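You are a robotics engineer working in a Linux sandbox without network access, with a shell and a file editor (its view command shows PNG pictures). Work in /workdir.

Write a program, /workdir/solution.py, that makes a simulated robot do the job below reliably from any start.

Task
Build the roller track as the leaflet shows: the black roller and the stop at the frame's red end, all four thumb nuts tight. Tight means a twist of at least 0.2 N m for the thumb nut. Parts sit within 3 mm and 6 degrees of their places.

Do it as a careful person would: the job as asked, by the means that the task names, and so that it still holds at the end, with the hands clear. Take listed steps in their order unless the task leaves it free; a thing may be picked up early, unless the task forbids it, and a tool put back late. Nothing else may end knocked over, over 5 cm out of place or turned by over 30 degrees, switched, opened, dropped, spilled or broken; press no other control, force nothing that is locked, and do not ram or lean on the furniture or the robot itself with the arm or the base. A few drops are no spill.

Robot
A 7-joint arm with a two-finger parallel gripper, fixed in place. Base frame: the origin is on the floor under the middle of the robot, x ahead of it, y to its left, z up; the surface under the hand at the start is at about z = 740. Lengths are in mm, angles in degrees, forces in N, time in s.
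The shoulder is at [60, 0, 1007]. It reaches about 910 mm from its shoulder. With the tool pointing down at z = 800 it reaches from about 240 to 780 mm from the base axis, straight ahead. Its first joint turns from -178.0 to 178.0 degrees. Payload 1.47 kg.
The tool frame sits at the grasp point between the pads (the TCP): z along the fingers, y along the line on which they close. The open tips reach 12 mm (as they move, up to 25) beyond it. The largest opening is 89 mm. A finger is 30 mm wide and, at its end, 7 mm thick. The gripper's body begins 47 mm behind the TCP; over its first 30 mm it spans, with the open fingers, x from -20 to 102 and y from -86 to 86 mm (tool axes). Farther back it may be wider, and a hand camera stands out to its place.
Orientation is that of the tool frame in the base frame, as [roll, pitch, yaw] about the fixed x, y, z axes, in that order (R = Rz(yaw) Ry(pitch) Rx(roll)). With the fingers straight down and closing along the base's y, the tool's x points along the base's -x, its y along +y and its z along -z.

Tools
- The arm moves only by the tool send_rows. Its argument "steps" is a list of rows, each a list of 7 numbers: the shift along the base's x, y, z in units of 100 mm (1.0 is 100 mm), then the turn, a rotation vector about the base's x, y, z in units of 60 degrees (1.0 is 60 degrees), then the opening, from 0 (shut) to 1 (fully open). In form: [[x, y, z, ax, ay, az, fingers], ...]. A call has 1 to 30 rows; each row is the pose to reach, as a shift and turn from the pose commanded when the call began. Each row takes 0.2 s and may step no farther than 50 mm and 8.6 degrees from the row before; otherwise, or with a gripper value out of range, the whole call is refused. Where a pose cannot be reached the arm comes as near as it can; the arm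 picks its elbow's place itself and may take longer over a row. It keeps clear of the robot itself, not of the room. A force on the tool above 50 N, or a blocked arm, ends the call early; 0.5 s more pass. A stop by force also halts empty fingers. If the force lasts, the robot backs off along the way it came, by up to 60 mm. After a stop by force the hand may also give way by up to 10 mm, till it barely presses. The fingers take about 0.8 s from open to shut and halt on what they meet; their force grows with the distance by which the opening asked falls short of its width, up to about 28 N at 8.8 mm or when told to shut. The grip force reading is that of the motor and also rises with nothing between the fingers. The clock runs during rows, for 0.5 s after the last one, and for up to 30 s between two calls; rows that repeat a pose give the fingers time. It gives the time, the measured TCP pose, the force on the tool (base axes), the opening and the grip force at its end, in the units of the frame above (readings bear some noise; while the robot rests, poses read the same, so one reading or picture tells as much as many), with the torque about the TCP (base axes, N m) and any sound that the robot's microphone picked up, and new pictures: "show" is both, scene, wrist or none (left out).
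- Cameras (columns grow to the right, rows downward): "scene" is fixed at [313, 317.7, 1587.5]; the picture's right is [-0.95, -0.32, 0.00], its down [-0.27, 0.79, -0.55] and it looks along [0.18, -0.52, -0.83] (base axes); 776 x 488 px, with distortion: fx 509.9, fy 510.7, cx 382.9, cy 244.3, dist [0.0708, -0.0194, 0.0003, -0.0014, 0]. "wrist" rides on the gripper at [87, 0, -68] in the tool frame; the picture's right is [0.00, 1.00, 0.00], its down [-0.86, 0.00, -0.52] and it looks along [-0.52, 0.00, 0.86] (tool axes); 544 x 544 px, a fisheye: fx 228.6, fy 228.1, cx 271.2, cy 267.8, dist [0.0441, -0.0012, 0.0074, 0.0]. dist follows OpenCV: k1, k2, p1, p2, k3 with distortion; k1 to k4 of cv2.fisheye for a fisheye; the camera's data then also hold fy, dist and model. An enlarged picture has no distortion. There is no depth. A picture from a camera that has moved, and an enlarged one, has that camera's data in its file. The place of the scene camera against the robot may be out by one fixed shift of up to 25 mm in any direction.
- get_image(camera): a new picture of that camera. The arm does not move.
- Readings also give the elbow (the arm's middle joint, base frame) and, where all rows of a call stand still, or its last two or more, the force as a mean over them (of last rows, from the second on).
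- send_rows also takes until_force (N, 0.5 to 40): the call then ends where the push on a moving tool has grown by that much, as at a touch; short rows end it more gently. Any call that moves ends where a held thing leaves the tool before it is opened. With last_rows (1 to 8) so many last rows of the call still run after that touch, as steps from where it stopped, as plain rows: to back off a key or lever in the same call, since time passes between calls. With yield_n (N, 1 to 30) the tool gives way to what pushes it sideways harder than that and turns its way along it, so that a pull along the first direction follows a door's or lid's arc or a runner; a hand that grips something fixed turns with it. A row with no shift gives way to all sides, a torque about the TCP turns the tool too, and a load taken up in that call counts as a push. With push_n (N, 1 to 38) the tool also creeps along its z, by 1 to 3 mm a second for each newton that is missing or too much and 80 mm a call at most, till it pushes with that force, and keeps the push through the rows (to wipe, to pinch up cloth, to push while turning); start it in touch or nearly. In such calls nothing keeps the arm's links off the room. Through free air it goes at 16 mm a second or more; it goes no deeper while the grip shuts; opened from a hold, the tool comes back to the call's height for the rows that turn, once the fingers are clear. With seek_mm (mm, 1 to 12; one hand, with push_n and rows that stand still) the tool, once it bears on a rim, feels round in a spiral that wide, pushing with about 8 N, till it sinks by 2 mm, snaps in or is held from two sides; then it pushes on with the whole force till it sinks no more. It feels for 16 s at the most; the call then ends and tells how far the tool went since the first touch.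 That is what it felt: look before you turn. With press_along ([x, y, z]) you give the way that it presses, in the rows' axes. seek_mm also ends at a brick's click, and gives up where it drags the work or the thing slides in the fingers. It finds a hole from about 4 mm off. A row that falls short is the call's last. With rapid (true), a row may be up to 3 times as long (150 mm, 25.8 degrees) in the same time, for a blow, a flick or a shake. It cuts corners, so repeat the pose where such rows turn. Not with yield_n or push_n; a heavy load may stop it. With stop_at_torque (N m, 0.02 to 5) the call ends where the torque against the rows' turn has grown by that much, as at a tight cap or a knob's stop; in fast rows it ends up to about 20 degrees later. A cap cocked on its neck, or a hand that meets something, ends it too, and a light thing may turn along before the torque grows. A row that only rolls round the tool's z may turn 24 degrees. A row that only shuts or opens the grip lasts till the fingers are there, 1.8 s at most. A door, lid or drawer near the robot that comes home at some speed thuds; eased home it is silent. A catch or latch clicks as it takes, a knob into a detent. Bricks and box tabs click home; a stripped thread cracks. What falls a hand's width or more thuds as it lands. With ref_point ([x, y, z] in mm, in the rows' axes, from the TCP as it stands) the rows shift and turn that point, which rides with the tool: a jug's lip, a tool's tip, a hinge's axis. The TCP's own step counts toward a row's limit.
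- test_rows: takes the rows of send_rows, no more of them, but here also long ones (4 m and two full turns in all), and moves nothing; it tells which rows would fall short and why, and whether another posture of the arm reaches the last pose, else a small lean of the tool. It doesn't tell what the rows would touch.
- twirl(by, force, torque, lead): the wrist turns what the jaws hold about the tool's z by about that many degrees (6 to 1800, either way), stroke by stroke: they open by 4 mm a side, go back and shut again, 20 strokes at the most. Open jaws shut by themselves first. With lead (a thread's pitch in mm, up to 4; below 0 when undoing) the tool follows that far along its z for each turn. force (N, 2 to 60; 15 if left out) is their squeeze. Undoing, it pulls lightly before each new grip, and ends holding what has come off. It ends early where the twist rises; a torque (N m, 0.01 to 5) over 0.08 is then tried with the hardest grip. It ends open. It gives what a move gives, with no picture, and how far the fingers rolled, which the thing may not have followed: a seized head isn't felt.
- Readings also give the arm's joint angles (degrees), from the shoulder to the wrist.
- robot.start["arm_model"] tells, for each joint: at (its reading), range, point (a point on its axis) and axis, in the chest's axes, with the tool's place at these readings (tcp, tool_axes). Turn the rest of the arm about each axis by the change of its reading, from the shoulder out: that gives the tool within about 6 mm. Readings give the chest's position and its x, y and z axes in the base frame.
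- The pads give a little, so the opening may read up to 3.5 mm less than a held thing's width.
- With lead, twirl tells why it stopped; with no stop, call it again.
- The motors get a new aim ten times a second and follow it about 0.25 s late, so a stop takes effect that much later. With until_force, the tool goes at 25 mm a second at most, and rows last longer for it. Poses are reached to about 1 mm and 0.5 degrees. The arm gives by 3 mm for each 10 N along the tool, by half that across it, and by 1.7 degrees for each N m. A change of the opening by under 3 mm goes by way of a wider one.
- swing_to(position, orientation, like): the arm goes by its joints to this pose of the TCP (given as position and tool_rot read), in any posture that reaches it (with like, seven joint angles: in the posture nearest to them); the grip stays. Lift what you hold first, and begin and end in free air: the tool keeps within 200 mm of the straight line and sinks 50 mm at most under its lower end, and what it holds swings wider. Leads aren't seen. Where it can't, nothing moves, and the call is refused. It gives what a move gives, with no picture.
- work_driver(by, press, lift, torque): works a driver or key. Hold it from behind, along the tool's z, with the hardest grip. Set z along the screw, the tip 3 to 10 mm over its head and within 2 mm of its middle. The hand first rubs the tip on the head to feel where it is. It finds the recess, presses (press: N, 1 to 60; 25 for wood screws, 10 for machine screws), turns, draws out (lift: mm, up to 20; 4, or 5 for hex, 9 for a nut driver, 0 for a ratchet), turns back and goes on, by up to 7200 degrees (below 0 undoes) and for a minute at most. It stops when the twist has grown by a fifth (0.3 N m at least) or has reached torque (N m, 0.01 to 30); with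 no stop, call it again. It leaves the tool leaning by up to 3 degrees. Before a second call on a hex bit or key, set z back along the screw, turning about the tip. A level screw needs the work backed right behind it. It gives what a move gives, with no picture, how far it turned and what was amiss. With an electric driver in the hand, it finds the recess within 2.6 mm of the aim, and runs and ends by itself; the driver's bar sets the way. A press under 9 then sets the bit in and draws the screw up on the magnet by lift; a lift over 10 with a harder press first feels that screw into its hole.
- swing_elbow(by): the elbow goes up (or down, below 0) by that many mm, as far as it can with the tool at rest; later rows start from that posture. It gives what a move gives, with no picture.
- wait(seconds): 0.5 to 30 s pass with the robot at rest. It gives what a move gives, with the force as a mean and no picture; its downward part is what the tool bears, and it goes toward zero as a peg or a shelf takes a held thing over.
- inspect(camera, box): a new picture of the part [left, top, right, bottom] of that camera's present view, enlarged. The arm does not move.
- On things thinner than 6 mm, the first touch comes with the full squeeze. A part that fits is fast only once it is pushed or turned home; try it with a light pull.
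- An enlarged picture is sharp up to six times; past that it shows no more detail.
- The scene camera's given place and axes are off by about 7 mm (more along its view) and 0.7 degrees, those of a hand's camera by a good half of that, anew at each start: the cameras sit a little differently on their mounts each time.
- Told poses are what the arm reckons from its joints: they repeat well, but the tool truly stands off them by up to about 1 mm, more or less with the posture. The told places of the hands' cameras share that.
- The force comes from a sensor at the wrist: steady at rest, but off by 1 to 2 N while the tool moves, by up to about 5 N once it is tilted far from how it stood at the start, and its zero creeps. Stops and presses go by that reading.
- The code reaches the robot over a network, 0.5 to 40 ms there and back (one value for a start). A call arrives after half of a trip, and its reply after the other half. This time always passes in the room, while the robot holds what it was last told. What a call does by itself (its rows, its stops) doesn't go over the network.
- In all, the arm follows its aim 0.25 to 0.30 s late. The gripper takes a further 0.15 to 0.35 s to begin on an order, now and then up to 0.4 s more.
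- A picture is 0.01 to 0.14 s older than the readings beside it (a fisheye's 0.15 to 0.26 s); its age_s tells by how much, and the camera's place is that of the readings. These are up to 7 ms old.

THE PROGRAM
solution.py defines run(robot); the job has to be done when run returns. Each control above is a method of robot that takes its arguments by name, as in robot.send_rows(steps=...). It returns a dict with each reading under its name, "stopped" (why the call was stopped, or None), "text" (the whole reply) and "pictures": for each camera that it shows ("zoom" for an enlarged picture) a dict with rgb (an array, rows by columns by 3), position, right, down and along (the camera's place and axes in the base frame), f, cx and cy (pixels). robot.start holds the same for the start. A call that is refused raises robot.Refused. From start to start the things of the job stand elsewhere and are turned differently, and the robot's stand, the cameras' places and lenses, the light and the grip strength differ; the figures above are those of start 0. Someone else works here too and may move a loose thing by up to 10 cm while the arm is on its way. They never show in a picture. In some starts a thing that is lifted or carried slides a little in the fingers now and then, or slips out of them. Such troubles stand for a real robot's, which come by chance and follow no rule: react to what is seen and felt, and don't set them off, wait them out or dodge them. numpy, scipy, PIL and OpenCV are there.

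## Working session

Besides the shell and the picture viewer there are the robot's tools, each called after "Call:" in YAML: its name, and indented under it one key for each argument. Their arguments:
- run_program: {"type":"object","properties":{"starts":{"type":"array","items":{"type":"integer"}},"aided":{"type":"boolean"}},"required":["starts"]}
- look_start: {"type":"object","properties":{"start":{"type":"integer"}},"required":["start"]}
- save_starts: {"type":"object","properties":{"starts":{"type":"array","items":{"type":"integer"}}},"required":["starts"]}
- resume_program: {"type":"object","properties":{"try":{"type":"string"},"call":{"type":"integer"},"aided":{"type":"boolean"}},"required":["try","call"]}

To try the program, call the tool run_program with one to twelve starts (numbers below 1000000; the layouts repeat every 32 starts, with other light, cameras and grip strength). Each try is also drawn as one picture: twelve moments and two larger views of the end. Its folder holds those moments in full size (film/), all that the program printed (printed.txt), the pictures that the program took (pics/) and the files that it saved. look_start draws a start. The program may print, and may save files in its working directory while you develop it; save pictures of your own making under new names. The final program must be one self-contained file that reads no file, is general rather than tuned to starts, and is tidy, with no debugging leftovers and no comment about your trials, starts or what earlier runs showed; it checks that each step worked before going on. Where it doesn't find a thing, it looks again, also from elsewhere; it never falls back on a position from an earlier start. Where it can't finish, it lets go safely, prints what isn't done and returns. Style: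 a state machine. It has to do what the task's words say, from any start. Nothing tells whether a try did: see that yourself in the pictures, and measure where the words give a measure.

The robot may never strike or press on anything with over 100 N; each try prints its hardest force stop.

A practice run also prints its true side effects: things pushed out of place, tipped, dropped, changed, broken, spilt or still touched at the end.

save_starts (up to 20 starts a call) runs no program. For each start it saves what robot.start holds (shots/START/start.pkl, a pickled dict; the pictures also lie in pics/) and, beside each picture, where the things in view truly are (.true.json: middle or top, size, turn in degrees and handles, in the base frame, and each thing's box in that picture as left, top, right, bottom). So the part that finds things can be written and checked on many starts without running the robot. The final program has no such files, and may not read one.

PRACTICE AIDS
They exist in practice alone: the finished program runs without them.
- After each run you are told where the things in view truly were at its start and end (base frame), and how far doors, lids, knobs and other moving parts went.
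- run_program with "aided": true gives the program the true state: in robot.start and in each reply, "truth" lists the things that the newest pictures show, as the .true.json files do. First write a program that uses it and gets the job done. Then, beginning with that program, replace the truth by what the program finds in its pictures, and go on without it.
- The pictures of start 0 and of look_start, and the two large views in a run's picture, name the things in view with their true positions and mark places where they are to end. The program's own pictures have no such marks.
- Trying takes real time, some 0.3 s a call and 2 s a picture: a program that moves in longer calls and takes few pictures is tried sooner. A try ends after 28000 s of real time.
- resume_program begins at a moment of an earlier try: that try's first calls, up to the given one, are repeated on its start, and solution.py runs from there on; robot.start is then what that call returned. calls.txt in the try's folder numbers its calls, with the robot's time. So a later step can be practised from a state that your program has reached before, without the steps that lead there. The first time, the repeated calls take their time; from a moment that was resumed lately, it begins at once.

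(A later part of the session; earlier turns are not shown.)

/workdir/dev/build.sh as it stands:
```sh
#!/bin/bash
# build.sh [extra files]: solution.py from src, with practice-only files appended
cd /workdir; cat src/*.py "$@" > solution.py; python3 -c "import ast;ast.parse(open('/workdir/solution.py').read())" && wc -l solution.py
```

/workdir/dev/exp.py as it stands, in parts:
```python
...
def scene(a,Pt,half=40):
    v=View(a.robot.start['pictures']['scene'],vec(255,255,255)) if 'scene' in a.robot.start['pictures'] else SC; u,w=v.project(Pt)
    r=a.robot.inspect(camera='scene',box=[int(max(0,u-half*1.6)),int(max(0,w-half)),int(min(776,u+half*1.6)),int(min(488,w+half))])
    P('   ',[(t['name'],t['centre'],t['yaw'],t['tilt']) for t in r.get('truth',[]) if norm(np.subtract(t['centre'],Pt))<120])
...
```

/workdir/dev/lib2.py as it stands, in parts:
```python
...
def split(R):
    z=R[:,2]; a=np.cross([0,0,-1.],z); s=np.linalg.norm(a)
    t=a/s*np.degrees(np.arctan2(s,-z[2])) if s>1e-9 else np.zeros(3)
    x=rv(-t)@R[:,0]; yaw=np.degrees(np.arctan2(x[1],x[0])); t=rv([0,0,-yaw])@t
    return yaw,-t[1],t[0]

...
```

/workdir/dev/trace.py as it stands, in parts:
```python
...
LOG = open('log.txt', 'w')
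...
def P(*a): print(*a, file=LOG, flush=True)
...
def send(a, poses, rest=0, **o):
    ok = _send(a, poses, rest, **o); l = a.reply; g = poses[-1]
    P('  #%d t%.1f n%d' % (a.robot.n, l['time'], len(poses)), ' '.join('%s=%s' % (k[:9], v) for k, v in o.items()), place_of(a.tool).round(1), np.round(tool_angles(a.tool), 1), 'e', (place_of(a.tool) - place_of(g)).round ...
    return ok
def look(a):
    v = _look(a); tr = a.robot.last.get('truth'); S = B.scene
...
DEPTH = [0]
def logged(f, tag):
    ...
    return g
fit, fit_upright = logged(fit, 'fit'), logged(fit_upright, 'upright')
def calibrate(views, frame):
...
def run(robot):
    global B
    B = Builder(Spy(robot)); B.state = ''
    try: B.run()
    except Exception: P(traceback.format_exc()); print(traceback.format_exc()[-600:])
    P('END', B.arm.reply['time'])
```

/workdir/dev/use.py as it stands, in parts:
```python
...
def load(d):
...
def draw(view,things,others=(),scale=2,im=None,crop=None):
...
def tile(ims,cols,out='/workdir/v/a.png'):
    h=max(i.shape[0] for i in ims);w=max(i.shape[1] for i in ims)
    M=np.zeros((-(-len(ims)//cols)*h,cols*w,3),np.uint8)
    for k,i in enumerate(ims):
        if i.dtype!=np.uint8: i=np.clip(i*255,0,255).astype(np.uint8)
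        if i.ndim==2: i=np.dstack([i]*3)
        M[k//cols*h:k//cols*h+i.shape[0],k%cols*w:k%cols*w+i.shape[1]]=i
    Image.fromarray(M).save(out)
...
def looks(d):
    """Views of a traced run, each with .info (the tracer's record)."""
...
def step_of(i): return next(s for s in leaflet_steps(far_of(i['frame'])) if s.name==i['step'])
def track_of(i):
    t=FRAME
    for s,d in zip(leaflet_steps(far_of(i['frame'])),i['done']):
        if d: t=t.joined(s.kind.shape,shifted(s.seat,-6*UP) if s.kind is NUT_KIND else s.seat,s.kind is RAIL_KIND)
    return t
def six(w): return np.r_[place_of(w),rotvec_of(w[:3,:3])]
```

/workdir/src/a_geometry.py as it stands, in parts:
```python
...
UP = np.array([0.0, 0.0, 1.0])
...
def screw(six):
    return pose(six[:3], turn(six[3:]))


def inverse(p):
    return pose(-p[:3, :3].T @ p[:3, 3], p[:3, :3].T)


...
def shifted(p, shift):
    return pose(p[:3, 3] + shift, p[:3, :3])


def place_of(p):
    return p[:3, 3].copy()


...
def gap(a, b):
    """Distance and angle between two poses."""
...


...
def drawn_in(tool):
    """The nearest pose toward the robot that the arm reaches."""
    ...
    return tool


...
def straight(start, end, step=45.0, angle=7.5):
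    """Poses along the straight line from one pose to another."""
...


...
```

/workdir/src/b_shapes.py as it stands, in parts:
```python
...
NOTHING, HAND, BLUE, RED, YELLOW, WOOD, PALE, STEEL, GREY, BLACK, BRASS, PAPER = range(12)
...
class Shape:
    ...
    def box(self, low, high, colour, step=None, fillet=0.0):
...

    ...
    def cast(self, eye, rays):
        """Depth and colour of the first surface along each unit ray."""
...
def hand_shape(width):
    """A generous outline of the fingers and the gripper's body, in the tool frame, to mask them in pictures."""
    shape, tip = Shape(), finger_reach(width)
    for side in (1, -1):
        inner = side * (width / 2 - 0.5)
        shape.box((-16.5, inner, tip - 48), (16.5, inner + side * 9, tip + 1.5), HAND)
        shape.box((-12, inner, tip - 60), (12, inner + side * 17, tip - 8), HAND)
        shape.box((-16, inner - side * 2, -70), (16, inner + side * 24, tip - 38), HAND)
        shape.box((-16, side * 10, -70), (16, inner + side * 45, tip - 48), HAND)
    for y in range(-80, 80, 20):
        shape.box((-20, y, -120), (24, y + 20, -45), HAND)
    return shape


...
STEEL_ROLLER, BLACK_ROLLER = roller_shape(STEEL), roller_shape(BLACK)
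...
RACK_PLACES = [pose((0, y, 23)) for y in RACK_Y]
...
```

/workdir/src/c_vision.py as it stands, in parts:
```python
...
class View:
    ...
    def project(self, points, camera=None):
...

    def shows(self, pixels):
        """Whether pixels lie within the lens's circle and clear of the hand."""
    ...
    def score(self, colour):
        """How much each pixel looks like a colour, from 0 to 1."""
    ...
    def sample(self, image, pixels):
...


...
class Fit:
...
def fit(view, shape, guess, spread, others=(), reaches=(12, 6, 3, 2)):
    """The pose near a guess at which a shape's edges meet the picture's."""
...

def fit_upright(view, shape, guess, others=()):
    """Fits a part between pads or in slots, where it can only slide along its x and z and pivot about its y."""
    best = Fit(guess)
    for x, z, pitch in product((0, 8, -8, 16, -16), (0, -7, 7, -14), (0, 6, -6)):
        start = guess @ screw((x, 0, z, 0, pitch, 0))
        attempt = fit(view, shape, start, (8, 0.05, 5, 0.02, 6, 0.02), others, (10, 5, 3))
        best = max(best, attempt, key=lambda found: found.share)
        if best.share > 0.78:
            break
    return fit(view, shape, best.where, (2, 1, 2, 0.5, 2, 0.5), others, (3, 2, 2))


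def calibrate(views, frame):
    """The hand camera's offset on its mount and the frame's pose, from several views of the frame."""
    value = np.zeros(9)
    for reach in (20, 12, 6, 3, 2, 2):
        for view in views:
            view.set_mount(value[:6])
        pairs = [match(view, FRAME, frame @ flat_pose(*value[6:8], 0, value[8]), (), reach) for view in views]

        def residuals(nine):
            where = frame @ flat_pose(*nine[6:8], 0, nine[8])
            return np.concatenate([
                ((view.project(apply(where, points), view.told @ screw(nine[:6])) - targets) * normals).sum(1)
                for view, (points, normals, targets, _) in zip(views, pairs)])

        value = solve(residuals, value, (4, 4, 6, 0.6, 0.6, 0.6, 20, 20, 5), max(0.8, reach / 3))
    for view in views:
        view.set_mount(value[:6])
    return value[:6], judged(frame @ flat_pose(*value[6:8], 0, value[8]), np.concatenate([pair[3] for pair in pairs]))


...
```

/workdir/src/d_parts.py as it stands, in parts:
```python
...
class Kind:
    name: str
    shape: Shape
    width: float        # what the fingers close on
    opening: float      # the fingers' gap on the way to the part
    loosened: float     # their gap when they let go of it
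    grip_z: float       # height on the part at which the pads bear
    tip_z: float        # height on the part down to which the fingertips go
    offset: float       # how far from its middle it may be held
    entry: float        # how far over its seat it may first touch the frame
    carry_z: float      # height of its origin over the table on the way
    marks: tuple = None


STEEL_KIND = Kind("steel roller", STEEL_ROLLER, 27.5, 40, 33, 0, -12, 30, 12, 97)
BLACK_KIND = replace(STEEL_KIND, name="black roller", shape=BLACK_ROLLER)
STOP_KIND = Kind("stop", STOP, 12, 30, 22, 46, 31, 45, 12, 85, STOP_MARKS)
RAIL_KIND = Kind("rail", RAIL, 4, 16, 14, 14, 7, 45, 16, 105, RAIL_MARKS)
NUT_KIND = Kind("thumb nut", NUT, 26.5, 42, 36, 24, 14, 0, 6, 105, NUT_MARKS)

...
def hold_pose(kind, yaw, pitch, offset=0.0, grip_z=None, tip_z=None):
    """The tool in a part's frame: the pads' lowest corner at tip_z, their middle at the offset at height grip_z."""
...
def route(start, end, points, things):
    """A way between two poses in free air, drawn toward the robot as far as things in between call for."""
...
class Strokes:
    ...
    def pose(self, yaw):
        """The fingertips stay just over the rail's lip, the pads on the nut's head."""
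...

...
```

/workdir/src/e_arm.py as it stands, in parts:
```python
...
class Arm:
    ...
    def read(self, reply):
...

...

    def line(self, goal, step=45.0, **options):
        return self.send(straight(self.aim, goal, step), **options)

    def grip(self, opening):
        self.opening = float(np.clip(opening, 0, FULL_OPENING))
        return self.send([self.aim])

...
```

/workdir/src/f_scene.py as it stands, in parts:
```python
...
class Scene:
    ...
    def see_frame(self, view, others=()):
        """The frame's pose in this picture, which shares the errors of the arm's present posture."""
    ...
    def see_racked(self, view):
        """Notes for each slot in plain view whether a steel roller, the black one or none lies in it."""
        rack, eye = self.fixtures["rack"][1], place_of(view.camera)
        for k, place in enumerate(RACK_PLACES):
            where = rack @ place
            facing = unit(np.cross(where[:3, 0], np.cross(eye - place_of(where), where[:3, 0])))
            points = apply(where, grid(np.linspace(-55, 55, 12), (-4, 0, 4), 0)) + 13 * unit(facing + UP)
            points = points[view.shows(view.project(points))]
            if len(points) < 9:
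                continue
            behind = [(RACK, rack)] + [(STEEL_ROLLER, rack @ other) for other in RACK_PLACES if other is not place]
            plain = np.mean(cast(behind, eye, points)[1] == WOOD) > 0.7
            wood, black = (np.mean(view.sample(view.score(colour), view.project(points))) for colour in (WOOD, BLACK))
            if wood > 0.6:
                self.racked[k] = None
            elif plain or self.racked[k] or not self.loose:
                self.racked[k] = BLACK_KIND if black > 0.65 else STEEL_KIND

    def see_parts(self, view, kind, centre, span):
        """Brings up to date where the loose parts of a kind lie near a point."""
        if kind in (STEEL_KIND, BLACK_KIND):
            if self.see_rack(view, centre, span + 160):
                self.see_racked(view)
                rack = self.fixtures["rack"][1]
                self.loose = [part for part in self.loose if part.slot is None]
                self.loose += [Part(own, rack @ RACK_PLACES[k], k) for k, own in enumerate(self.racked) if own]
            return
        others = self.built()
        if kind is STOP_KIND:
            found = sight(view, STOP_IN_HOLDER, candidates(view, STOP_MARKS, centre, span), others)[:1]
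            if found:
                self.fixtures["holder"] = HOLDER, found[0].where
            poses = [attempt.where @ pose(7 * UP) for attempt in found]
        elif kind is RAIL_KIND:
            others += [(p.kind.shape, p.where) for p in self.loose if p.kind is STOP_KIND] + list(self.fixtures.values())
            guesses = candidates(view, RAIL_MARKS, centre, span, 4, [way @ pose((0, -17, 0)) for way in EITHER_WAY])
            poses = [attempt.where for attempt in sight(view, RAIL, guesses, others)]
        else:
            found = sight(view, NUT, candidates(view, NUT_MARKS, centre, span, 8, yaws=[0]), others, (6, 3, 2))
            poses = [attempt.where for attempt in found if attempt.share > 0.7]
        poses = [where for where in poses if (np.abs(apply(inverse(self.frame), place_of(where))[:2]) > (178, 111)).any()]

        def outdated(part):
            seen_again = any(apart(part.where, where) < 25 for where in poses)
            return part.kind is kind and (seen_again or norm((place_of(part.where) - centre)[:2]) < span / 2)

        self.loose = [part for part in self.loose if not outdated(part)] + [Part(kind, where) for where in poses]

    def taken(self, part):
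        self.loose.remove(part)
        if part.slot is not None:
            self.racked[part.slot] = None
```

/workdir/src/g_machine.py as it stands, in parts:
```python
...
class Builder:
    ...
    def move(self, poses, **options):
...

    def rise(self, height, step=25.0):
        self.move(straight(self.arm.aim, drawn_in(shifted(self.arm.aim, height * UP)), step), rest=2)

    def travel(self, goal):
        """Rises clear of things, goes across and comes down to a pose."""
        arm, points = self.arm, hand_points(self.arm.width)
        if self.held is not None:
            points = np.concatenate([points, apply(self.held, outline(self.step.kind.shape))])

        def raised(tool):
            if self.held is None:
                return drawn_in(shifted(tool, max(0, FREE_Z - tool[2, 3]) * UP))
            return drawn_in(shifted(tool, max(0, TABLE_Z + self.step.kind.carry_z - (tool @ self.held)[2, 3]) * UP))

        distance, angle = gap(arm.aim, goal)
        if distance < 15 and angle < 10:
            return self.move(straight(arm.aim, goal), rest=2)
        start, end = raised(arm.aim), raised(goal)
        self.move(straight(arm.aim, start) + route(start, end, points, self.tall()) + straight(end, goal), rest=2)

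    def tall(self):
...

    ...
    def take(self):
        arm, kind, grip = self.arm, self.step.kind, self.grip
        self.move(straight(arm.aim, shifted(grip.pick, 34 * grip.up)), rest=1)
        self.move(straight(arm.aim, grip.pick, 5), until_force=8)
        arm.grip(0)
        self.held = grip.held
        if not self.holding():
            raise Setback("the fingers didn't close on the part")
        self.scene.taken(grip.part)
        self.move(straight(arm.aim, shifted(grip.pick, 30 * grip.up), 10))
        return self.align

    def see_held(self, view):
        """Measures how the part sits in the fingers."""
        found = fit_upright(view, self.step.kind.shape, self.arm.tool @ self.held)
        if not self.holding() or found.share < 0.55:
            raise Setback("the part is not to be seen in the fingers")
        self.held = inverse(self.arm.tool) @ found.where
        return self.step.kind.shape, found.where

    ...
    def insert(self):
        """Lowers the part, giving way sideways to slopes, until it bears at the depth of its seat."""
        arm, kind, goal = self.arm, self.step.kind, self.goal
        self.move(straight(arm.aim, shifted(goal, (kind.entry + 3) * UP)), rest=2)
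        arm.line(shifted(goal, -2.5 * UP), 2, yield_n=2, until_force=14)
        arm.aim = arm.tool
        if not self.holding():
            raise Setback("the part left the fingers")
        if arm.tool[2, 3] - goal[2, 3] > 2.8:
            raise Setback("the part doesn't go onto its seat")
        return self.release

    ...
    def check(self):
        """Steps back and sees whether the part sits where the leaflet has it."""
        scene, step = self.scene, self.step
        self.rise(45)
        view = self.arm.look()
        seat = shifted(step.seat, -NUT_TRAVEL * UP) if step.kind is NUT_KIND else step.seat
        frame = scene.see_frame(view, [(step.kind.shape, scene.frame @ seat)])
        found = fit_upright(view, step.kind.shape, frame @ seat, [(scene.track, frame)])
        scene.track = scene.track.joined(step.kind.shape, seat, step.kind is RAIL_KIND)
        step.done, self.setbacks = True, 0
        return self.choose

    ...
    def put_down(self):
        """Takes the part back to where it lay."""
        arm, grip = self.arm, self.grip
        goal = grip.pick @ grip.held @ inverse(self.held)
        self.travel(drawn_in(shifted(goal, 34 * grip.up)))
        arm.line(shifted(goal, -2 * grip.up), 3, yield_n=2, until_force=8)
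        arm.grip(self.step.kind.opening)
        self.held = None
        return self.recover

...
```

```bash
cd /workdir; cat > /tmp/c5.py <<'E'
exec(open('/workdir/dev/use.py').read())
ims=[]
for d,n in (('015_start0',1),('015_start3',3),('015_start7',2),('015_start23',4)):
    v=[v for v in looks(d) if v.info['state']=='check'][n]; i=v.info; st=step_of(i)
    f=fit(v,track_of(i),i['frame'],(20,20,1,.1,.1,6),[(st.kind.shape,i['frame']@st.seat)])
    ims.append(draw(v,[(st.kind.shape,f.where@st.seat)],[(track_of(i),f.where)],scale=2.5)[250:1100,430:930])
tile(ims,4)
E
python3 /tmp/c5.py; grep -n "held thing left" -A12 runs/015_start3/log.txt | grep -v fit | cut -c1-150 | tail -4; grep -i "slip\|thud\|sound" runs/015_start3/printed.txt runs/015_start3/calls.txt | head
```

```text
121-  #51 t82.9 n3  [170.6 530.1 906.3] [145.2   0.2   0.1] e [-6.2  0.3  0.4] F [ 0.3 -0.1  0.1] T [ 0.02  0.04 -0.01] w 32.8 0.0 q [ 64  17  16 106 
122-== survey | steel roller in slot 3 
123-  #52 t86.6 n14  [ 339.3  431.8 1130. ] [57.3 25.1  0.3] e [0.6 0.4 0. ] F [ 0.1 -0.1  0.4] T [-0.06 -0.01 -0.02] w 32.8 0.1 q [ 47 -12   9 112   
124-  #53 LOOK 14
```

View /workdir/v/a.png

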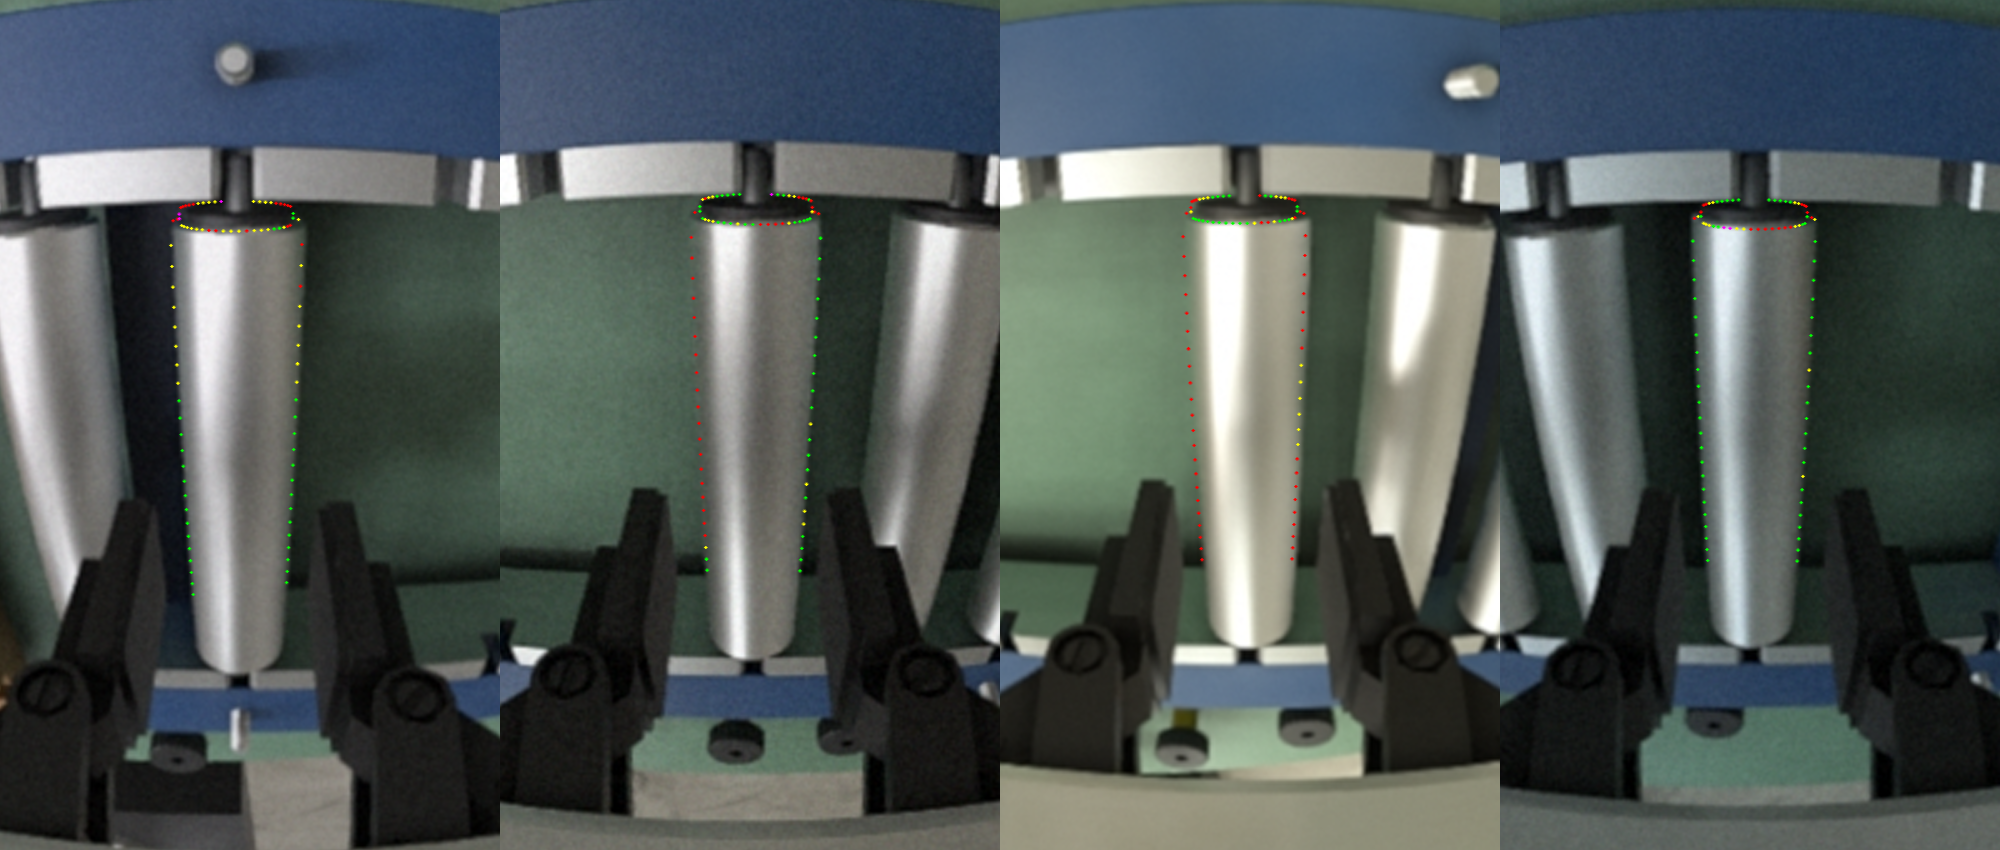

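```bash
cd /workdir; python3 - <<'E'
s=open('src/b_shapes.py').read()
s=s.replace("shape.box((-16, side * 10, -70), (16, inner + side * 45, tip - 48), HAND)","shape.box((-16, side * min(width / 2 - 1, 15), -70), (16, inner + side * 45, tip - 48), HAND)")
s=s.replace("shape.box((-16, inner - side * 2, -70),","shape.box((-16, inner - side * 0.5, -70),")
open('src/b_shapes.py','w').write(s)
s=open('src/c_vision.py').read()
old=s[s.index('def fit_upright'):s.index('def calibrate(views')]
new='''def fit_held(view, shape, guess):
    """Fits a part between the pads, where it can only slide along its x and z and pivot about its y."""
    best = Fit(guess)
    for x, z, pitch in product((0, 8, -8, 16, -16), (0, -7, 7, -14), (0, 5, -5, 12, -12)):
        start = guess @ screw((x, 0, z, 0, pitch, 0))
        attempt = fit(view, shape, start, (8, 0.2, 5, 0.02, 6, 0.05), (), (10, 5, 3))
        best = max(best, attempt, key=lambda found: found.share)
        if best.share > 0.8:
            break
    return fit(view, shape, best.where, (2, 1, 2, 0.5, 2, 0.5), (), (3, 2, 2))


'''
s=s.replace(old,new)
open('src/c_vision.py','w').write(s)
s=open('src/e_arm.py').read()
s=s.replace('''    def line(self, goal''','''    def settle(self):
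        """In free air the hand stands where it is commanded, but for some friction; giving way shifts the command."""
        distance, angle = gap(self.tool, self.aim)
        self.aim = self.tool if distance > 1.5 or angle > 0.8 else straight(self.aim, self.tool, distance / 1.9 + 1e-6)[0]

    def line(self, goal''')
open('src/e_arm.py','w').write(s)
s=open('src/f_scene.py').read()
old=s[s.index('            points = points[view.shows(view.project(points))]'):s.index('    def see_parts')]
new='''            behind = cast([(STEEL_ROLLER, rack @ other) for other in RACK_PLACES if other is not place], eye, points)[1]
            pixels = view.project(points[view.shows(view.project(points)) & (behind == NOTHING)])
            if len(pixels) >= 9:
                wood, table, black = (view.sample(view.score(colour), pixels).mean() for colour in (WOOD, NOTHING, BLACK))
                self.racked[k] = None if wood + table > 0.6 else BLACK_KIND if black > 0.65 else STEEL_KIND

'''
s=s.replace(old,new)
s=s.replace('''    def taken(self, part):''','''    def see_seated(self, view, kind, seat):
        """A part on its seat, or caught high above it at one end or both: what the picture bears out best."""
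        frame = self.see_frame(view, [(kind.shape, self.frame @ seat)])
        pitch = np.degrees(kind.entry / kind.span) if kind.span else 0
        lifts = (0, 0), (kind.entry / 2, pitch), (kind.entry / 2, -pitch), (kind.entry, 0)
        fits = [fit(view, kind.shape, frame @ seat @ screw((0, 0, z, 0, angle, 0)), (2, 0.7, 0.1, 0.1, 0.1, 0.4),
                    [(self.track, frame)], (5, 3, 2)) for z, angle in lifts]
        best = max(fits, key=lambda found: found.share + 0.1 * (found is fits[0]))
        return best, best is fits[0] and best.share > 0.5

    def taken(self, part):''')
open('src/f_scene.py','w').write(s)
s=open('src/d_parts.py').read()
s=s.replace('''    carry_z: float ''','''    span: float         # between the two places at which it bears on the frame
    carry_z: float ''').replace('30, 12, 97)','30, 12, 152, 97)').replace('45, 12, 85,','45, 12, 152, 85,').replace('45, 16, 105,','45, 16, 220, 105,').replace('0, 6, 105,','0, 6, 0, 105,')
open('src/d_parts.py','w').write(s)
s=open('src/g_machine.py').read()
s=s.replace("fit_upright(view, self.step.kind.shape, self.arm.tool @ self.held)","fit_held(view, self.step.kind.shape, self.arm.tool @ self.held)")
s=s.replace('''        frame = scene.see_frame(view, [(step.kind.shape, scene.frame @ seat)])
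        found = fit_upright(view, step.kind.shape, frame @ seat, [(scene.track, frame)])
''','''        found, seated = scene.see_seated(view, step.kind, seat)
        if not seated:
            print("NOT SEATED", step.name)
''')
s=s.replace('''    def rise(self, height, step=25.0):
        self.move(straight(self.arm.aim, drawn_in(shifted(self.arm.aim, height * UP)), step), rest=2)
''','''    def glide(self, poses):
        """A move in free air that ends at rest."""
        self.move(poses, rest=2)
        self.arm.settle()

    def rise(self, height):
        self.glide(straight(self.arm.aim, drawn_in(shifted(self.arm.aim, height * UP)), 25))
''')
s=s.replace("return self.move(straight(arm.aim, goal), rest=2)","return self.glide(straight(arm.aim, goal))")
s=s.replace("self.move(straight(arm.aim, start) + route(start, end, points, self.tall()) + straight(end, goal), rest=2)","self.glide(straight(arm.aim, start) + route(start, end, points, self.tall()) + straight(end, goal))")
s=s.replace("self.move(straight(arm.aim, shifted(grip.pick, 34 * grip.up)), rest=1)","self.glide(straight(arm.aim, shifted(grip.pick, 36 * grip.up)))")
s=s.replace('''        self.move(straight(arm.aim, shifted(goal, (kind.entry + 3) * UP)), rest=2)
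        arm.line(shifted(goal, -2.5 * UP), 2, yield_n=2, until_force=14)
        arm.aim = arm.tool
''','''        self.glide(straight(arm.aim, shifted(goal, (kind.entry + 3) * UP)))
        arm.press(shifted(goal, -2.5 * UP), 14)
''')
s=s.replace("arm.line(shifted(goal, -2 * grip.up), 3, yield_n=2, until_force=8)","arm.press(shifted(goal, -2 * grip.up), 8)")
open('src/g_machine.py','w').write(s)
s=open('src/e_arm.py').read()
s=s.replace('''    def grip(self''','''    def press(self, goal, force):
        """Goes slowly down to a pose, giving way sideways, until the push grows to a force."""
        self.line(goal, 2.0, yield_n=2, until_force=force)
        self.aim = self.tool if self.reply["stopped"] else pose((*self.tool[:2, 3], goal[2, 3]), self.tool[:3, :3])

    def grip(self''')
open('src/e_arm.py','w').write(s)
s=open('dev/trace.py').read()
s=s.replace("fit, fit_upright = logged(fit, 'fit'), logged(fit_upright, 'upright')","fit, fit_held = logged(fit, 'fit'), logged(fit_held, 'held')\nScene.see_rack = (lambda f: lambda *a: (DEPTH.__setitem__(0, 1), f(*a), DEPTH.__setitem__(0, 0))[1])(Scene.see_rack)\n_pr = print\ndef print(*a, **k): _pr(*a, **(k or dict(file=LOG, flush=True)))")
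s=s.replace("    return ok\n","    if 'yield_n' in o and not TOLD: TOLD.append(1); P(l['text'])\n    return ok\nTOLD = []\n")
s=s.replace("P(traceback.format_exc()); print(traceback.format_exc()[-600:])","P(traceback.format_exc()); _pr(traceback.format_exc()[-400:])")
s=s.replace("    P('END', B.arm.reply['time'])","    P('END', B.arm.reply['time']); _pr('done', sum(s.done for s in B.steps))")
open('dev/trace.py','w').write(s)
E
cat > /tmp/c4.py <<'E'
exec(open('/workdir/dev/use.py').read())
for d in sys.argv[1:]:
    V=looks(d); H=[];Q=[]; S=Scene(); occ=[]
    for k,v in enumerate(V):
        i=v.info; S.frame=i['frame']
        if i['state'] in('survey','approach'):
            S.see_parts(v,STEEL_KIND,place_of(S.frame) if i['state']=='survey' else place_of(v.tool),360 if i['state']=='survey' else 130); o=''.join('-' if r is None else r.name[0] for r in S.racked)
            if not occ or occ[-1]!=o: occ.append(o)
        if i['state'] not in('align','check'): continue
        st=step_of(i); S.track=track_of(i)
        if i['state']=='align':
            g=v.tool@inverse(hold_pose(st.kind,0,0)); h=fit_held(v,st.kind.shape,g); H.append(np.r_[six(inverse(g)@h.where)[[0,1,2,4,5]],h.share])
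        else:
            h,ok=S.see_seated(v,st.kind,st.seat); Q.append(round(h.share,2) if ok else -round(h.share,2))
    H=np.array(H); print(d,' held med',np.median(H,0),'minq %.2f'%H[:,-1].min(),'seated',Q,*occ)
E
python3 /tmp/c4.py 015_start{0,2,3,7,11,23}; python3 - <<'E'
import pickle
L=pickle.load(open('/workdir/runs/015_start3/looks.pkl','rb'))
print([(t['centre'],t['yaw']) for t in L[14]['truth'] if 'roller' in t['name']])
E
```

```text
015_start0  held med [-0.45 -0.22  1.97  2.45 -0.12  0.84] minq 0.82 seated [0.7, 0.74] ssssb-s ssssbss ssssbs- ssssb--
015_start2  held med [-0.5  -0.04  2.34  1.46  0.1   0.88] minq 0.86 seated [0.71, 0.71, 0.9, 0.84, 0.7] ssss--- ssssbss sss-bss sss-b-s ss--b-s s---b-s ----b-s
015_start3  held med [-1.11 -0.41  2.25  1.47  0.    0.86] minq 0.82 seated [0.88, 0.61, 0.69, 0.69, 0.62] ssss--s ssssbss ssssbs- ssssb-- sss-b-- ss--b-- s---b-- ----b--
015_start7  held med [-0.5  -0.85  1.85  1.29 -0.07  0.84] minq 0.79 seated [0.9, 0.74, 0.73, 0.7, 0.71] ssssb-- ssssbss sss-bss sss-b-s ss--b-s s---bss ----b-s
015_start11  held med [ 0.05  0.05  2.43  5.2  -0.07  0.89] minq 0.71 seated [0.83, 0.82] sss--ss ssssbss ssssbs- ssssb--
015_start23  held med [-0.65  0.2   1.69  0.91  0.06  0.88] minq 0.85 seated [0.62, 0.75, 0.83, 0.8, 0.94] ssss--- ssssbss sss-bss sss-b-s ss--b-s s---b-s ----b-s
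[([541.0, 511.0, 781.0], 1.0), ([497.0, 509.0, 781.0], 1.0), ([49.0, 491.0, 772.0], 79.0), ([34.0, 537.0, 763.0], 87.0), ([36.0, 590.0, 763.0], 87.0), ([39.0, 643.0, 763.0], 87.0), ([28.0, 431.0, 763.0], 87.0)]
```

```bash
cd /workdir; cat > dev/sum.py <<'E'
import sys,glob,re
for d in sorted(glob.glob(f'/workdir/runs/{sys.argv[1]}_start*'),key=lambda s:int(s.split('start')[-1])):
    try: L=open(d+'/log.txt').read().split('\n')
    except Exception: print(d,'no log'); continue
    out=[];last=None
    for n,l in enumerate(L):
        if l.startswith(('Setback','NOT SEATED','Traceback')) or l.startswith('Not done') and not L[n-1].startswith('Not done'):
            t=l.replace('Setback at ','').replace('steel roller in ','').replace('thumb nut on the','nut').replace('rail at the ','').replace('stopped in ','')[:95]
            if t==last: out[-1]+='+'
            else: out.append(f'L{n} {t}')
            last=t
    print(d.split('/')[-1],next((l for l in L[::-1] if l.startswith('END')),'?'),*out,sep='\n   ' if out else ' ')
E
dev/build.sh dev/trace.py
```

```text
1424 solution.py
```

Call:
run_program:
  starts: [0,2,3,7,11,23]
  aided: true

```text
start 0: the program ran to its end; ended at 276 s after 170 calls; force stops 0; side effects: none; picture: runs/016_start0/film.png
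truly, at the start (base frame, mm): track frame middle [464.0, -261.0, 773.0], turned -93.0 degrees; steel roller middle [351.0, 51.0, 763.0], turned -1.0 degrees; steel roller middle [404.0, 50.0, 763.0], turned -1.0 degrees; steel roller middle [510.0, 48.0, 763.0], turned -1.0 degrees; steel roller middle [563.0, 47.0, 763.0], turned -1.0 degrees; steel roller middle [616.0, 46.0, 763.0], turned -1.0 degrees; steel roller middle [669.0, 45.0, 763.0], turned -1.0 degrees; brake roller middle [457.0, 49.0, 763.0], turned -1.0 degrees; end stop middle [508.0, -692.0, 774.0], turned -105.0 degrees; guide rail middle [446.0, -519.0, 750.0], turned -4.0 degrees; guide rail middle [455.0, -586.0, 750.0], turned 0.0 degrees; thumb nut middle [299.0, -108.0, 755.0], turned 50.0 degrees; thumb nut middle [312.0, -289.0, 755.0], turned -1.0 degrees; thumb nut middle [288.0, -230.0, 755.0], turned 151.0 degrees; thumb nut middle [312.0, -420.0, 755.0], turned -88.0 degrees; roller track leaflet middle [787.0, -342.0, 873.0], turned -98.0 degrees
truly, at the end (base frame, mm): track frame middle [464.0, -261.0, 773.0], turned -93.0 degrees; steel roller middle [473.0, -103.0, 781.0], turned -93.0 degrees; steel roller middle [470.0, -148.0, 781.0], turned -93.0 degrees; steel roller middle [468.0, -191.0, 781.0], turned -93.0 degrees; steel roller middle [465.0, -236.0, 781.0], turned -93.0 degrees; steel roller middle [463.0, -279.0, 781.0], turned -93.0 degrees; steel roller middle [461.0, -323.0, 781.0], turned -93.0 degrees; brake roller middle [458.0, -368.0, 781.0], turned -93.0 degrees; end stop middle [457.0, -412.0, 797.0], turned -93.0 degrees; guide rail middle [556.0, -263.0, 800.0], turned -93.0 degrees; guide rail middle [455.0, -586.0, 750.0], turned 0.0 degrees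; thumb nut middle [299.0, -108.0, 755.0], turned 50.0 degrees; thumb nut middle [312.0, -289.0, 755.0], turned -1.0 degrees; thumb nut middle [288.0, -230.0, 755.0], turned 151.0 degrees; thumb nut middle [312.0, -420.0, 755.0], turned -88.0 degrees; stop holder middle [508.0, -692.0, 753.0], turned -105.0 degrees
done 9

start 2: the program ran to its end; ended at 336 s after 199 calls; force stops 0; side effects: none; picture: runs/016_start2/film.png
truly, at the start (base frame, mm): track frame middle [498.0, -229.0, 773.0], turned -100.0 degrees; steel roller middle [310.0, 105.0, 763.0], turned 3.0 degrees; steel roller middle [362.0, 108.0, 763.0], turned 3.0 degrees; steel roller middle [468.0, 114.0, 763.0], turned 3.0 degrees; steel roller middle [521.0, 117.0, 763.0], turned 3.0 degrees; steel roller middle [574.0, 120.0, 763.0], turned 3.0 degrees; steel roller middle [627.0, 123.0, 763.0], turned 3.0 degrees; brake roller middle [415.0, 111.0, 763.0], turned 3.0 degrees; end stop middle [556.0, -633.0, 774.0], turned -79.0 degrees; guide rail middle [497.0, -470.0, 750.0], turned 3.0 degrees; guide rail middle [455.0, -536.0, 750.0], turned 0.0 degrees; thumb nut middle [306.0, -184.0, 755.0], turned -146.0 degrees; thumb nut middle [311.0, -366.0, 755.0], turned -48.0 degrees; thumb nut middle [293.0, -294.0, 755.0], turned -165.0 degrees; thumb nut middle [281.0, -433.0, 755.0], turned -87.0 degrees; roller rack middle [468.0, 114.0, 755.0], turned 3.0 degrees
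truly, at the end (base frame, mm): track frame middle [498.0, -229.0, 773.0], turned -100.0 degrees; steel roller middle [526.0, -74.0, 781.0], turned -100.0 degrees; steel roller middle [518.0, -117.0, 781.0], turned -100.0 degrees; steel roller middle [510.0, -161.0, 781.0], turned -100.0 degrees; steel roller middle [502.0, -204.0, 781.0], turned -100.0 degrees; steel roller middle [495.0, -248.0, 781.0], turned -100.0 degrees; steel roller middle [487.0, -291.0, 781.0], turned -100.0 degrees; brake roller middle [480.0, -335.0, 781.0], turned -100.0 degrees; end stop middle [473.0, -378.0, 797.0], turned -100.0 degrees; guide rail middle [497.0, -470.0, 750.0], turned 3.0 degrees; guide rail middle [423.0, -535.0, 750.0], turned 1.0 degrees; thumb nut middle [306.0, -184.0, 755.0], turned -146.0 degrees; thumb nut middle [311.0, -366.0, 755.0], turned -48.0 degrees; thumb nut middle [293.0, -294.0, 755.0], turned -165.0 degrees; thumb nut middle [281.0, -433.0, 755.0], turned -87.0 degrees; stop holder middle [556.0, -642.0, 753.0], turned -79.0 degrees
done 8

start 3: the program ran to its end; ended at 289 s after 182 calls; force stops 0; side effects: none; picture: runs/016_start3/film.png
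truly, at the start (base frame, mm): track frame middle [384.0, 507.0, 773.0], turned -179.0 degrees; steel roller middle [23.0, 325.0, 763.0], turned 87.0 degrees; steel roller middle [26.0, 378.0, 763.0], turned 87.0 degrees; steel roller middle [31.0, 484.0, 763.0], turned 87.0 degrees; steel roller middle [34.0, 537.0, 763.0], turned 87.0 degrees; steel roller middle [36.0, 590.0, 763.0], turned 87.0 degrees; steel roller middle [39.0, 643.0, 763.0], turned 87.0 degrees; brake roller middle [28.0, 431.0, 763.0], turned 87.0 degrees; end stop middle [761.0, 528.0, 774.0], turned 7.0 degrees; guide rail middle [605.0, 428.0, 750.0], turned 88.0 degrees; guide rail middle [687.0, 487.0, 750.0], turned 90.0 degrees; thumb nut middle [314.0, 306.0, 755.0], turned -173.0 degrees; thumb nut middle [405.0, 329.0, 755.0], turned -36.0 degrees; thumb nut middle [506.0, 354.0, 755.0], turned -174.0 degrees; thumb nut middle [458.0, 338.0, 755.0], turned -91.0 degrees; roller rack middle [31.0, 483.0, 755.0], turned 87.0 degrees
truly, at the end (base frame, mm): track frame middle [384.0, 507.0, 773.0], turned -179.0 degrees; steel roller middle [541.0, 511.0, 781.0], turned 1.0 degrees; steel roller middle [497.0, 510.0, 781.0], turned 1.0 degrees; steel roller middle [453.0, 510.0, 781.0], turned 1.0 degrees; steel roller middle [409.0, 508.0, 781.0], turned 1.0 degrees; steel roller middle [358.0, 510.0, 798.0], turned -1.0 degrees; steel roller middle [321.0, 507.0, 781.0], turned 1.0 degrees; brake roller middle [277.0, 505.0, 781.0], turned 1.0 degrees; end stop middle [233.0, 504.0, 797.0], turned 1.0 degrees; guide rail middle [606.0, 429.0, 750.0], turned 87.0 degrees; guide rail middle [687.0, 487.0, 750.0], turned 90.0 degrees; thumb nut middle [314.0, 306.0, 755.0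], turned -173.0 degrees; thumb nut middle [405.0, 329.0, 755.0], turned -36.0 degrees; thumb nut middle [506.0, 354.0, 755.0], turned -174.0 degrees; thumb nut middle [458.0, 338.0, 755.0], turned -91.0 degrees; stop holder middle [771.0, 529.0, 753.0], turned 7.0 degrees
done 8

start 7: the program ran to its end; ended at 4102 s after 4198 calls; force stops 0; side effects: track nut on the floor; picture: runs/016_start7/film.png
truly, at the start (base frame, mm): track frame middle [513.0, -172.0, 773.0], turned 78.0 degrees; steel roller middle [301.0, 202.0, 763.0], turned -14.0 degrees; steel roller middle [352.0, 189.0, 763.0], turned -14.0 degrees; steel roller middle [455.0, 165.0, 763.0], turned -14.0 degrees; steel roller middle [507.0, 152.0, 763.0], turned -14.0 degrees; steel roller middle [558.0, 140.0, 763.0], turned -14.0 degrees; steel roller middle [610.0, 127.0, 763.0], turned -14.0 degrees; brake roller middle [404.0, 177.0, 763.0], turned -14.0 degrees; end stop middle [490.0, -591.0, 774.0], turned -86.0 degrees; guide rail middle [434.0, -429.0, 750.0], turned 0.0 degrees; guide rail middle [477.0, -488.0, 750.0], turned -1.0 degrees; thumb nut middle [292.0, -49.0, 755.0], turned 43.0 degrees; thumb nut middle [289.0, -115.0, 755.0], turned 87.0 degrees; thumb nut middle [317.0, -166.0, 755.0], turned -31.0 degrees; thumb nut middle [329.0, -232.0, 755.0], turned -20.0 degrees; stop holder middle [490.0, -591.0, 753.0], turned -86.0 degrees
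truly, at the end (base frame, mm): track frame middle [513.0, -172.0, 773.0], turned 78.0 degrees; steel roller middle [490.0, -283.0, 781.0], turned -101.0 degrees; steel roller middle [499.0, -240.0, 781.0], turned -102.0 degrees; steel roller middle [480.0, -326.0, 781.0], turned -102.0 degrees; steel roller middle [508.0, -197.0, 781.0], turned -102.0 degrees; steel roller middle [517.0, -153.0, 781.0], turned -102.0 degrees; steel roller middle [526.0, -111.0, 781.0], turned -102.0 degrees; brake roller middle [535.0, -67.0, 781.0], turned -102.0 degrees; end stop middle [544.0, -24.0, 797.0], turned -102.0 degrees; guide rail middle [602.0, -194.0, 800.0], turned -102.0 degrees; guide rail middle [421.0, -157.0, 800.0], turned 78.0 degrees; thumb nut middle [291.0, -76.0, 753.0], turned -83.0 degrees; thumb nut middle [317.0, -166.0, 755.0], turned -31.0 degrees; thumb nut middle [329.0, -232.0, 755.0], turned -20.0 degrees; roller rack middle [454.0, 165.0, 755.0], turned -13.0 degrees
done 10

start 11: the program ran to its end; ended at 395 s after 205 calls; force stops 0; side effects: none; picture: runs/016_start11/film.png
truly, at the start (base frame, mm): track frame middle [342.0, 546.0, 773.0], turned -1.0 degrees; steel roller middle [25.0, 314.0, 763.0], turned 84.0 degrees; steel roller middle [30.0, 366.0, 763.0], turned 84.0 degrees; steel roller middle [41.0, 472.0, 763.0], turned 84.0 degrees; steel roller middle [47.0, 525.0, 763.0], turned 84.0 degrees; steel roller middle [53.0, 577.0, 763.0], turned 84.0 degrees; steel roller middle [58.0, 630.0, 763.0], turned 84.0 degrees; brake roller middle [36.0, 419.0, 763.0], turned 84.0 degrees; end stop middle [694.0, 500.0, 774.0], turned 0.0 degrees; guide rail middle [754.0, 449.0, 750.0], turned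 91.0 degrees; guide rail middle [615.0, 464.0, 750.0], turned 88.0 degrees; thumb nut middle [178.0, 310.0, 755.0], turned -19.0 degrees; thumb nut middle [341.0, 350.0, 755.0], turned -70.0 degrees; thumb nut middle [216.0, 379.0, 755.0], turned -108.0 degrees; thumb nut middle [390.0, 278.0, 755.0], turned -45.0 degrees; roller rack middle [41.0, 471.0, 755.0], turned 84.0 degrees
truly, at the end (base frame, mm): track frame middle [342.0, 546.0, 773.0], turned -1.0 degrees; steel roller middle [184.0, 549.0, 781.0], turned -1.0 degrees; steel roller middle [228.0, 549.0, 781.0], turned -1.0 degrees; steel roller middle [273.0, 548.0, 781.0], turned -1.0 degrees; steel roller middle [316.0, 547.0, 781.0], turned -1.0 degrees; steel roller middle [360.0, 546.0, 781.0], turned -1.0 degrees; steel roller middle [404.0, 545.0, 781.0], turned -1.0 degrees; brake roller middle [449.0, 545.0, 781.0], turned -1.0 degrees; end stop middle [493.0, 545.0, 797.0], turned -1.0 degrees; guide rail middle [754.0, 449.0, 750.0], turned 91.0 degrees; guide rail middle [340.0, 639.0, 800.0], turned -1.0 degrees; thumb nut middle [178.0, 310.0, 755.0], turned -19.0 degrees; thumb nut middle [341.0, 350.0, 755.0], turned -70.0 degrees; thumb nut middle [216.0, 379.0, 755.0], turned -108.0 degrees; thumb nut middle [390.0, 278.0, 755.0], turned -45.0 degrees; stop holder middle [699.0, 500.0, 753.0], turned 0.0 degrees
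done 9

start 23: the program ran to its end; ended at 291 s after 195 calls; force stops 0; side effects: none; picture: runs/016_start23/film.png
truly, at the start (base frame, mm): track frame middle [702.0, 205.0, 773.0], turned -47.0 degrees; steel roller middle [242.0, 326.0, 763.0], turned 28.0 degrees; steel roller middle [289.0, 351.0, 763.0], turned 28.0 degrees; steel roller middle [382.0, 400.0, 763.0], turned 28.0 degrees; steel roller middle [429.0, 425.0, 763.0], turned 28.0 degrees; steel roller middle [476.0, 450.0, 763.0], turned 28.0 degrees; steel roller middle [523.0, 474.0, 763.0], turned 28.0 degrees; brake roller middle [335.0, 376.0, 763.0], turned 28.0 degrees; end stop middle [877.0, -153.0, 774.0], turned -32.0 degrees; guide rail middle [824.0, 17.0, 750.0], turned 46.0 degrees; guide rail middle [842.0, -57.0, 750.0], turned 45.0 degrees; thumb nut middle [440.0, 205.0, 755.0], turned -19.0 degrees; thumb nut middle [519.0, 132.0, 755.0], turned -18.0 degrees; thumb nut middle [647.0, 46.0, 755.0], turned 158.0 degrees; thumb nut middle [586.0, 95.0, 755.0], turned -176.0 degrees; roller rack middle [382.0, 400.0, 755.0], turned 28.0 degrees
truly, at the end (base frame, mm): track frame middle [702.0, 205.0, 773.0], turned -47.0 degrees; steel roller middle [625.0, 289.0, 781.0], turned -47.0 degrees; steel roller middle [656.0, 257.0, 781.0], turned -47.0 degrees; steel roller middle [596.0, 322.0, 781.0], turned -47.0 degrees; steel roller middle [685.0, 224.0, 781.0], turned -47.0 degrees; steel roller middle [715.0, 192.0, 781.0], turned -47.0 degrees; steel roller middle [745.0, 159.0, 781.0], turned -47.0 degrees; brake roller middle [775.0, 126.0, 781.0], turned -48.0 degrees; end stop middle [805.0, 94.0, 797.0], turned -47.0 degrees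; guide rail middle [767.0, 270.0, 800.0], turned -47.0 degrees; guide rail middle [844.0, -56.0, 750.0], turned 45.0 degrees; thumb nut middle [440.0, 205.0, 755.0], turned -19.0 degrees; thumb nut middle [519.0, 132.0, 755.0], turned -18.0 degrees; thumb nut middle [647.0, 46.0, 755.0], turned 158.0 degrees; thumb nut middle [586.0, 95.0, 755.0], turned -176.0 degrees; stop holder middle [885.0, -159.0, 753.0], turned -33.0 degrees
done 9
```

```bash
cd /workdir; python3 dev/sum.py 016
```

```text
016_start0
   END 276.2
   L337 near rail: the part is not to be seen in the fingers.++++++
   L397 Not done: near rail.
016_start2
   END 336.2
   L166 slot 5: row 7: the held thing left the tool; the commanded pose is now the measured one.
   L354 far rail: the part doesn't stay in one place.
   L434 far rail: the part doesn't go onto its seat.+++++
   L506 Not done: far rail.
016_start3
   END 288.9
   L166 slot 5: row 7: the held thing left the tool; the commanded pose is now the measured one.
   L339 far rail: the part doesn't go onto its seat.++++++
   L423 Not done: far rail.
016_start7
   END 4101.8
   L316 NOT SEATED far rail
   L380 near rail: the part doesn't go onto its seat.++
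   L433 near rail: the part doesn't come to rest over its seat.
   L481 nut far red end: row 2: the held thing left the tool; the commanded pose is now the measured on
   L523 nut far red end: row 8: the force on the tool changed by as much as was asked; the commanded po
   L576 nut far red end: the frame is not to be seen.
   L582 nut far red end: the arm fell short.++++++++++++++++++++++++++++++++++++++++++++++++++++++++++++++++++++++++++++++++++++++++++++++++++++++++++++++++++++++++++++++++++++++++++++++++++++++++++++++++++++++++++++++++++++++++++++++++++++++++++++++++++++++++++++++++++++++++++++++++++++++++++++++++++++++++++++++++++++++++++++++++++++++++++++++++++++++++++++++++++++++++++++++++++++++++++++++++++++++++++++++++++++++++++++++++++++++++++++++++++++++++++++++++++++++++++++++++++++++++++++++++++++++++++++++++++++++++++++++++++++++++++++++++++++++++++++++++++++++++++++++++++++++++++++++++++++++++++++++++++++++++++++++++++++++++++++++++++++++++++++++++++++++++++++++++++++++++++++++++++++++++++++++++++++++++++++++++++++++++++++++++++++++++++++++++++++++++++++++++++++++++++++++++++++++++++++++++++++++++++++++++++++++++++++++++++++++++++++++++++++++++++++++++++++++++++++++++++++++++++++++++++++++++++++++++++++++++++++++++++++++++++++++++++++++++++++++++++++++++++++++++++++++++++++++++++++++++++++++++++++++++++++++++++++++++++++++++++++++++++++++++++++++++++++++++++++++++++++++++++++++++++++++++++++++++++++++++++++++++++++++++++++++++++++++++++++++++++++++++++++++++++++++++++++++++++++++++++++++++++++++++++++++++++++++++++++++++++++++++++++++++++++++++++++++++++++++++++++++++++++++++++++++++++++++++++++++++++++++++++++++++++++++++++++++++++++++++++++++++++++++++++++++++++++++++++++++++++++++++++++++++++++++++++++++++++++++++++++++++++++++++++++++++++++++++++++++++++++++++++++++++++++++++++++++++++++++++++++++++++++++++++++++++++++++++++++++++++++++++++++++++++++++++++++++++++++++++++++++++++++++++++++++++++++++++++++++++++++++++++++++++++++++++++++++++++++++++++++++++++++++++++++++++++++++++++++++++++++++++++++++++++++++++++++++++++++++++++++++++++++++++++++++++++++++++++++++++++++++++++++++++++++++++++++++++++++++++++++++++++++++++++++++++++++++++++++++++++++++++++++++++++++++++++++++++++++++++++++++++++++++++++++++++++++++++++++++++++++++++++++++++++++++++++++++++++++++++++++++++++++++++++++++++++++++++
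   L12492 Not done: nut far red end.
016_start11
   END 394.6
   L336 near rail: the fingers didn't close on the part.++++++
   L600 Not done: near rail.
016_start23
   END 291.0
   L295 far rail: the part doesn't go onto its seat.
   L351 near rail: the part doesn't go onto its seat.++++++
   L439 Not done: near rail.
```

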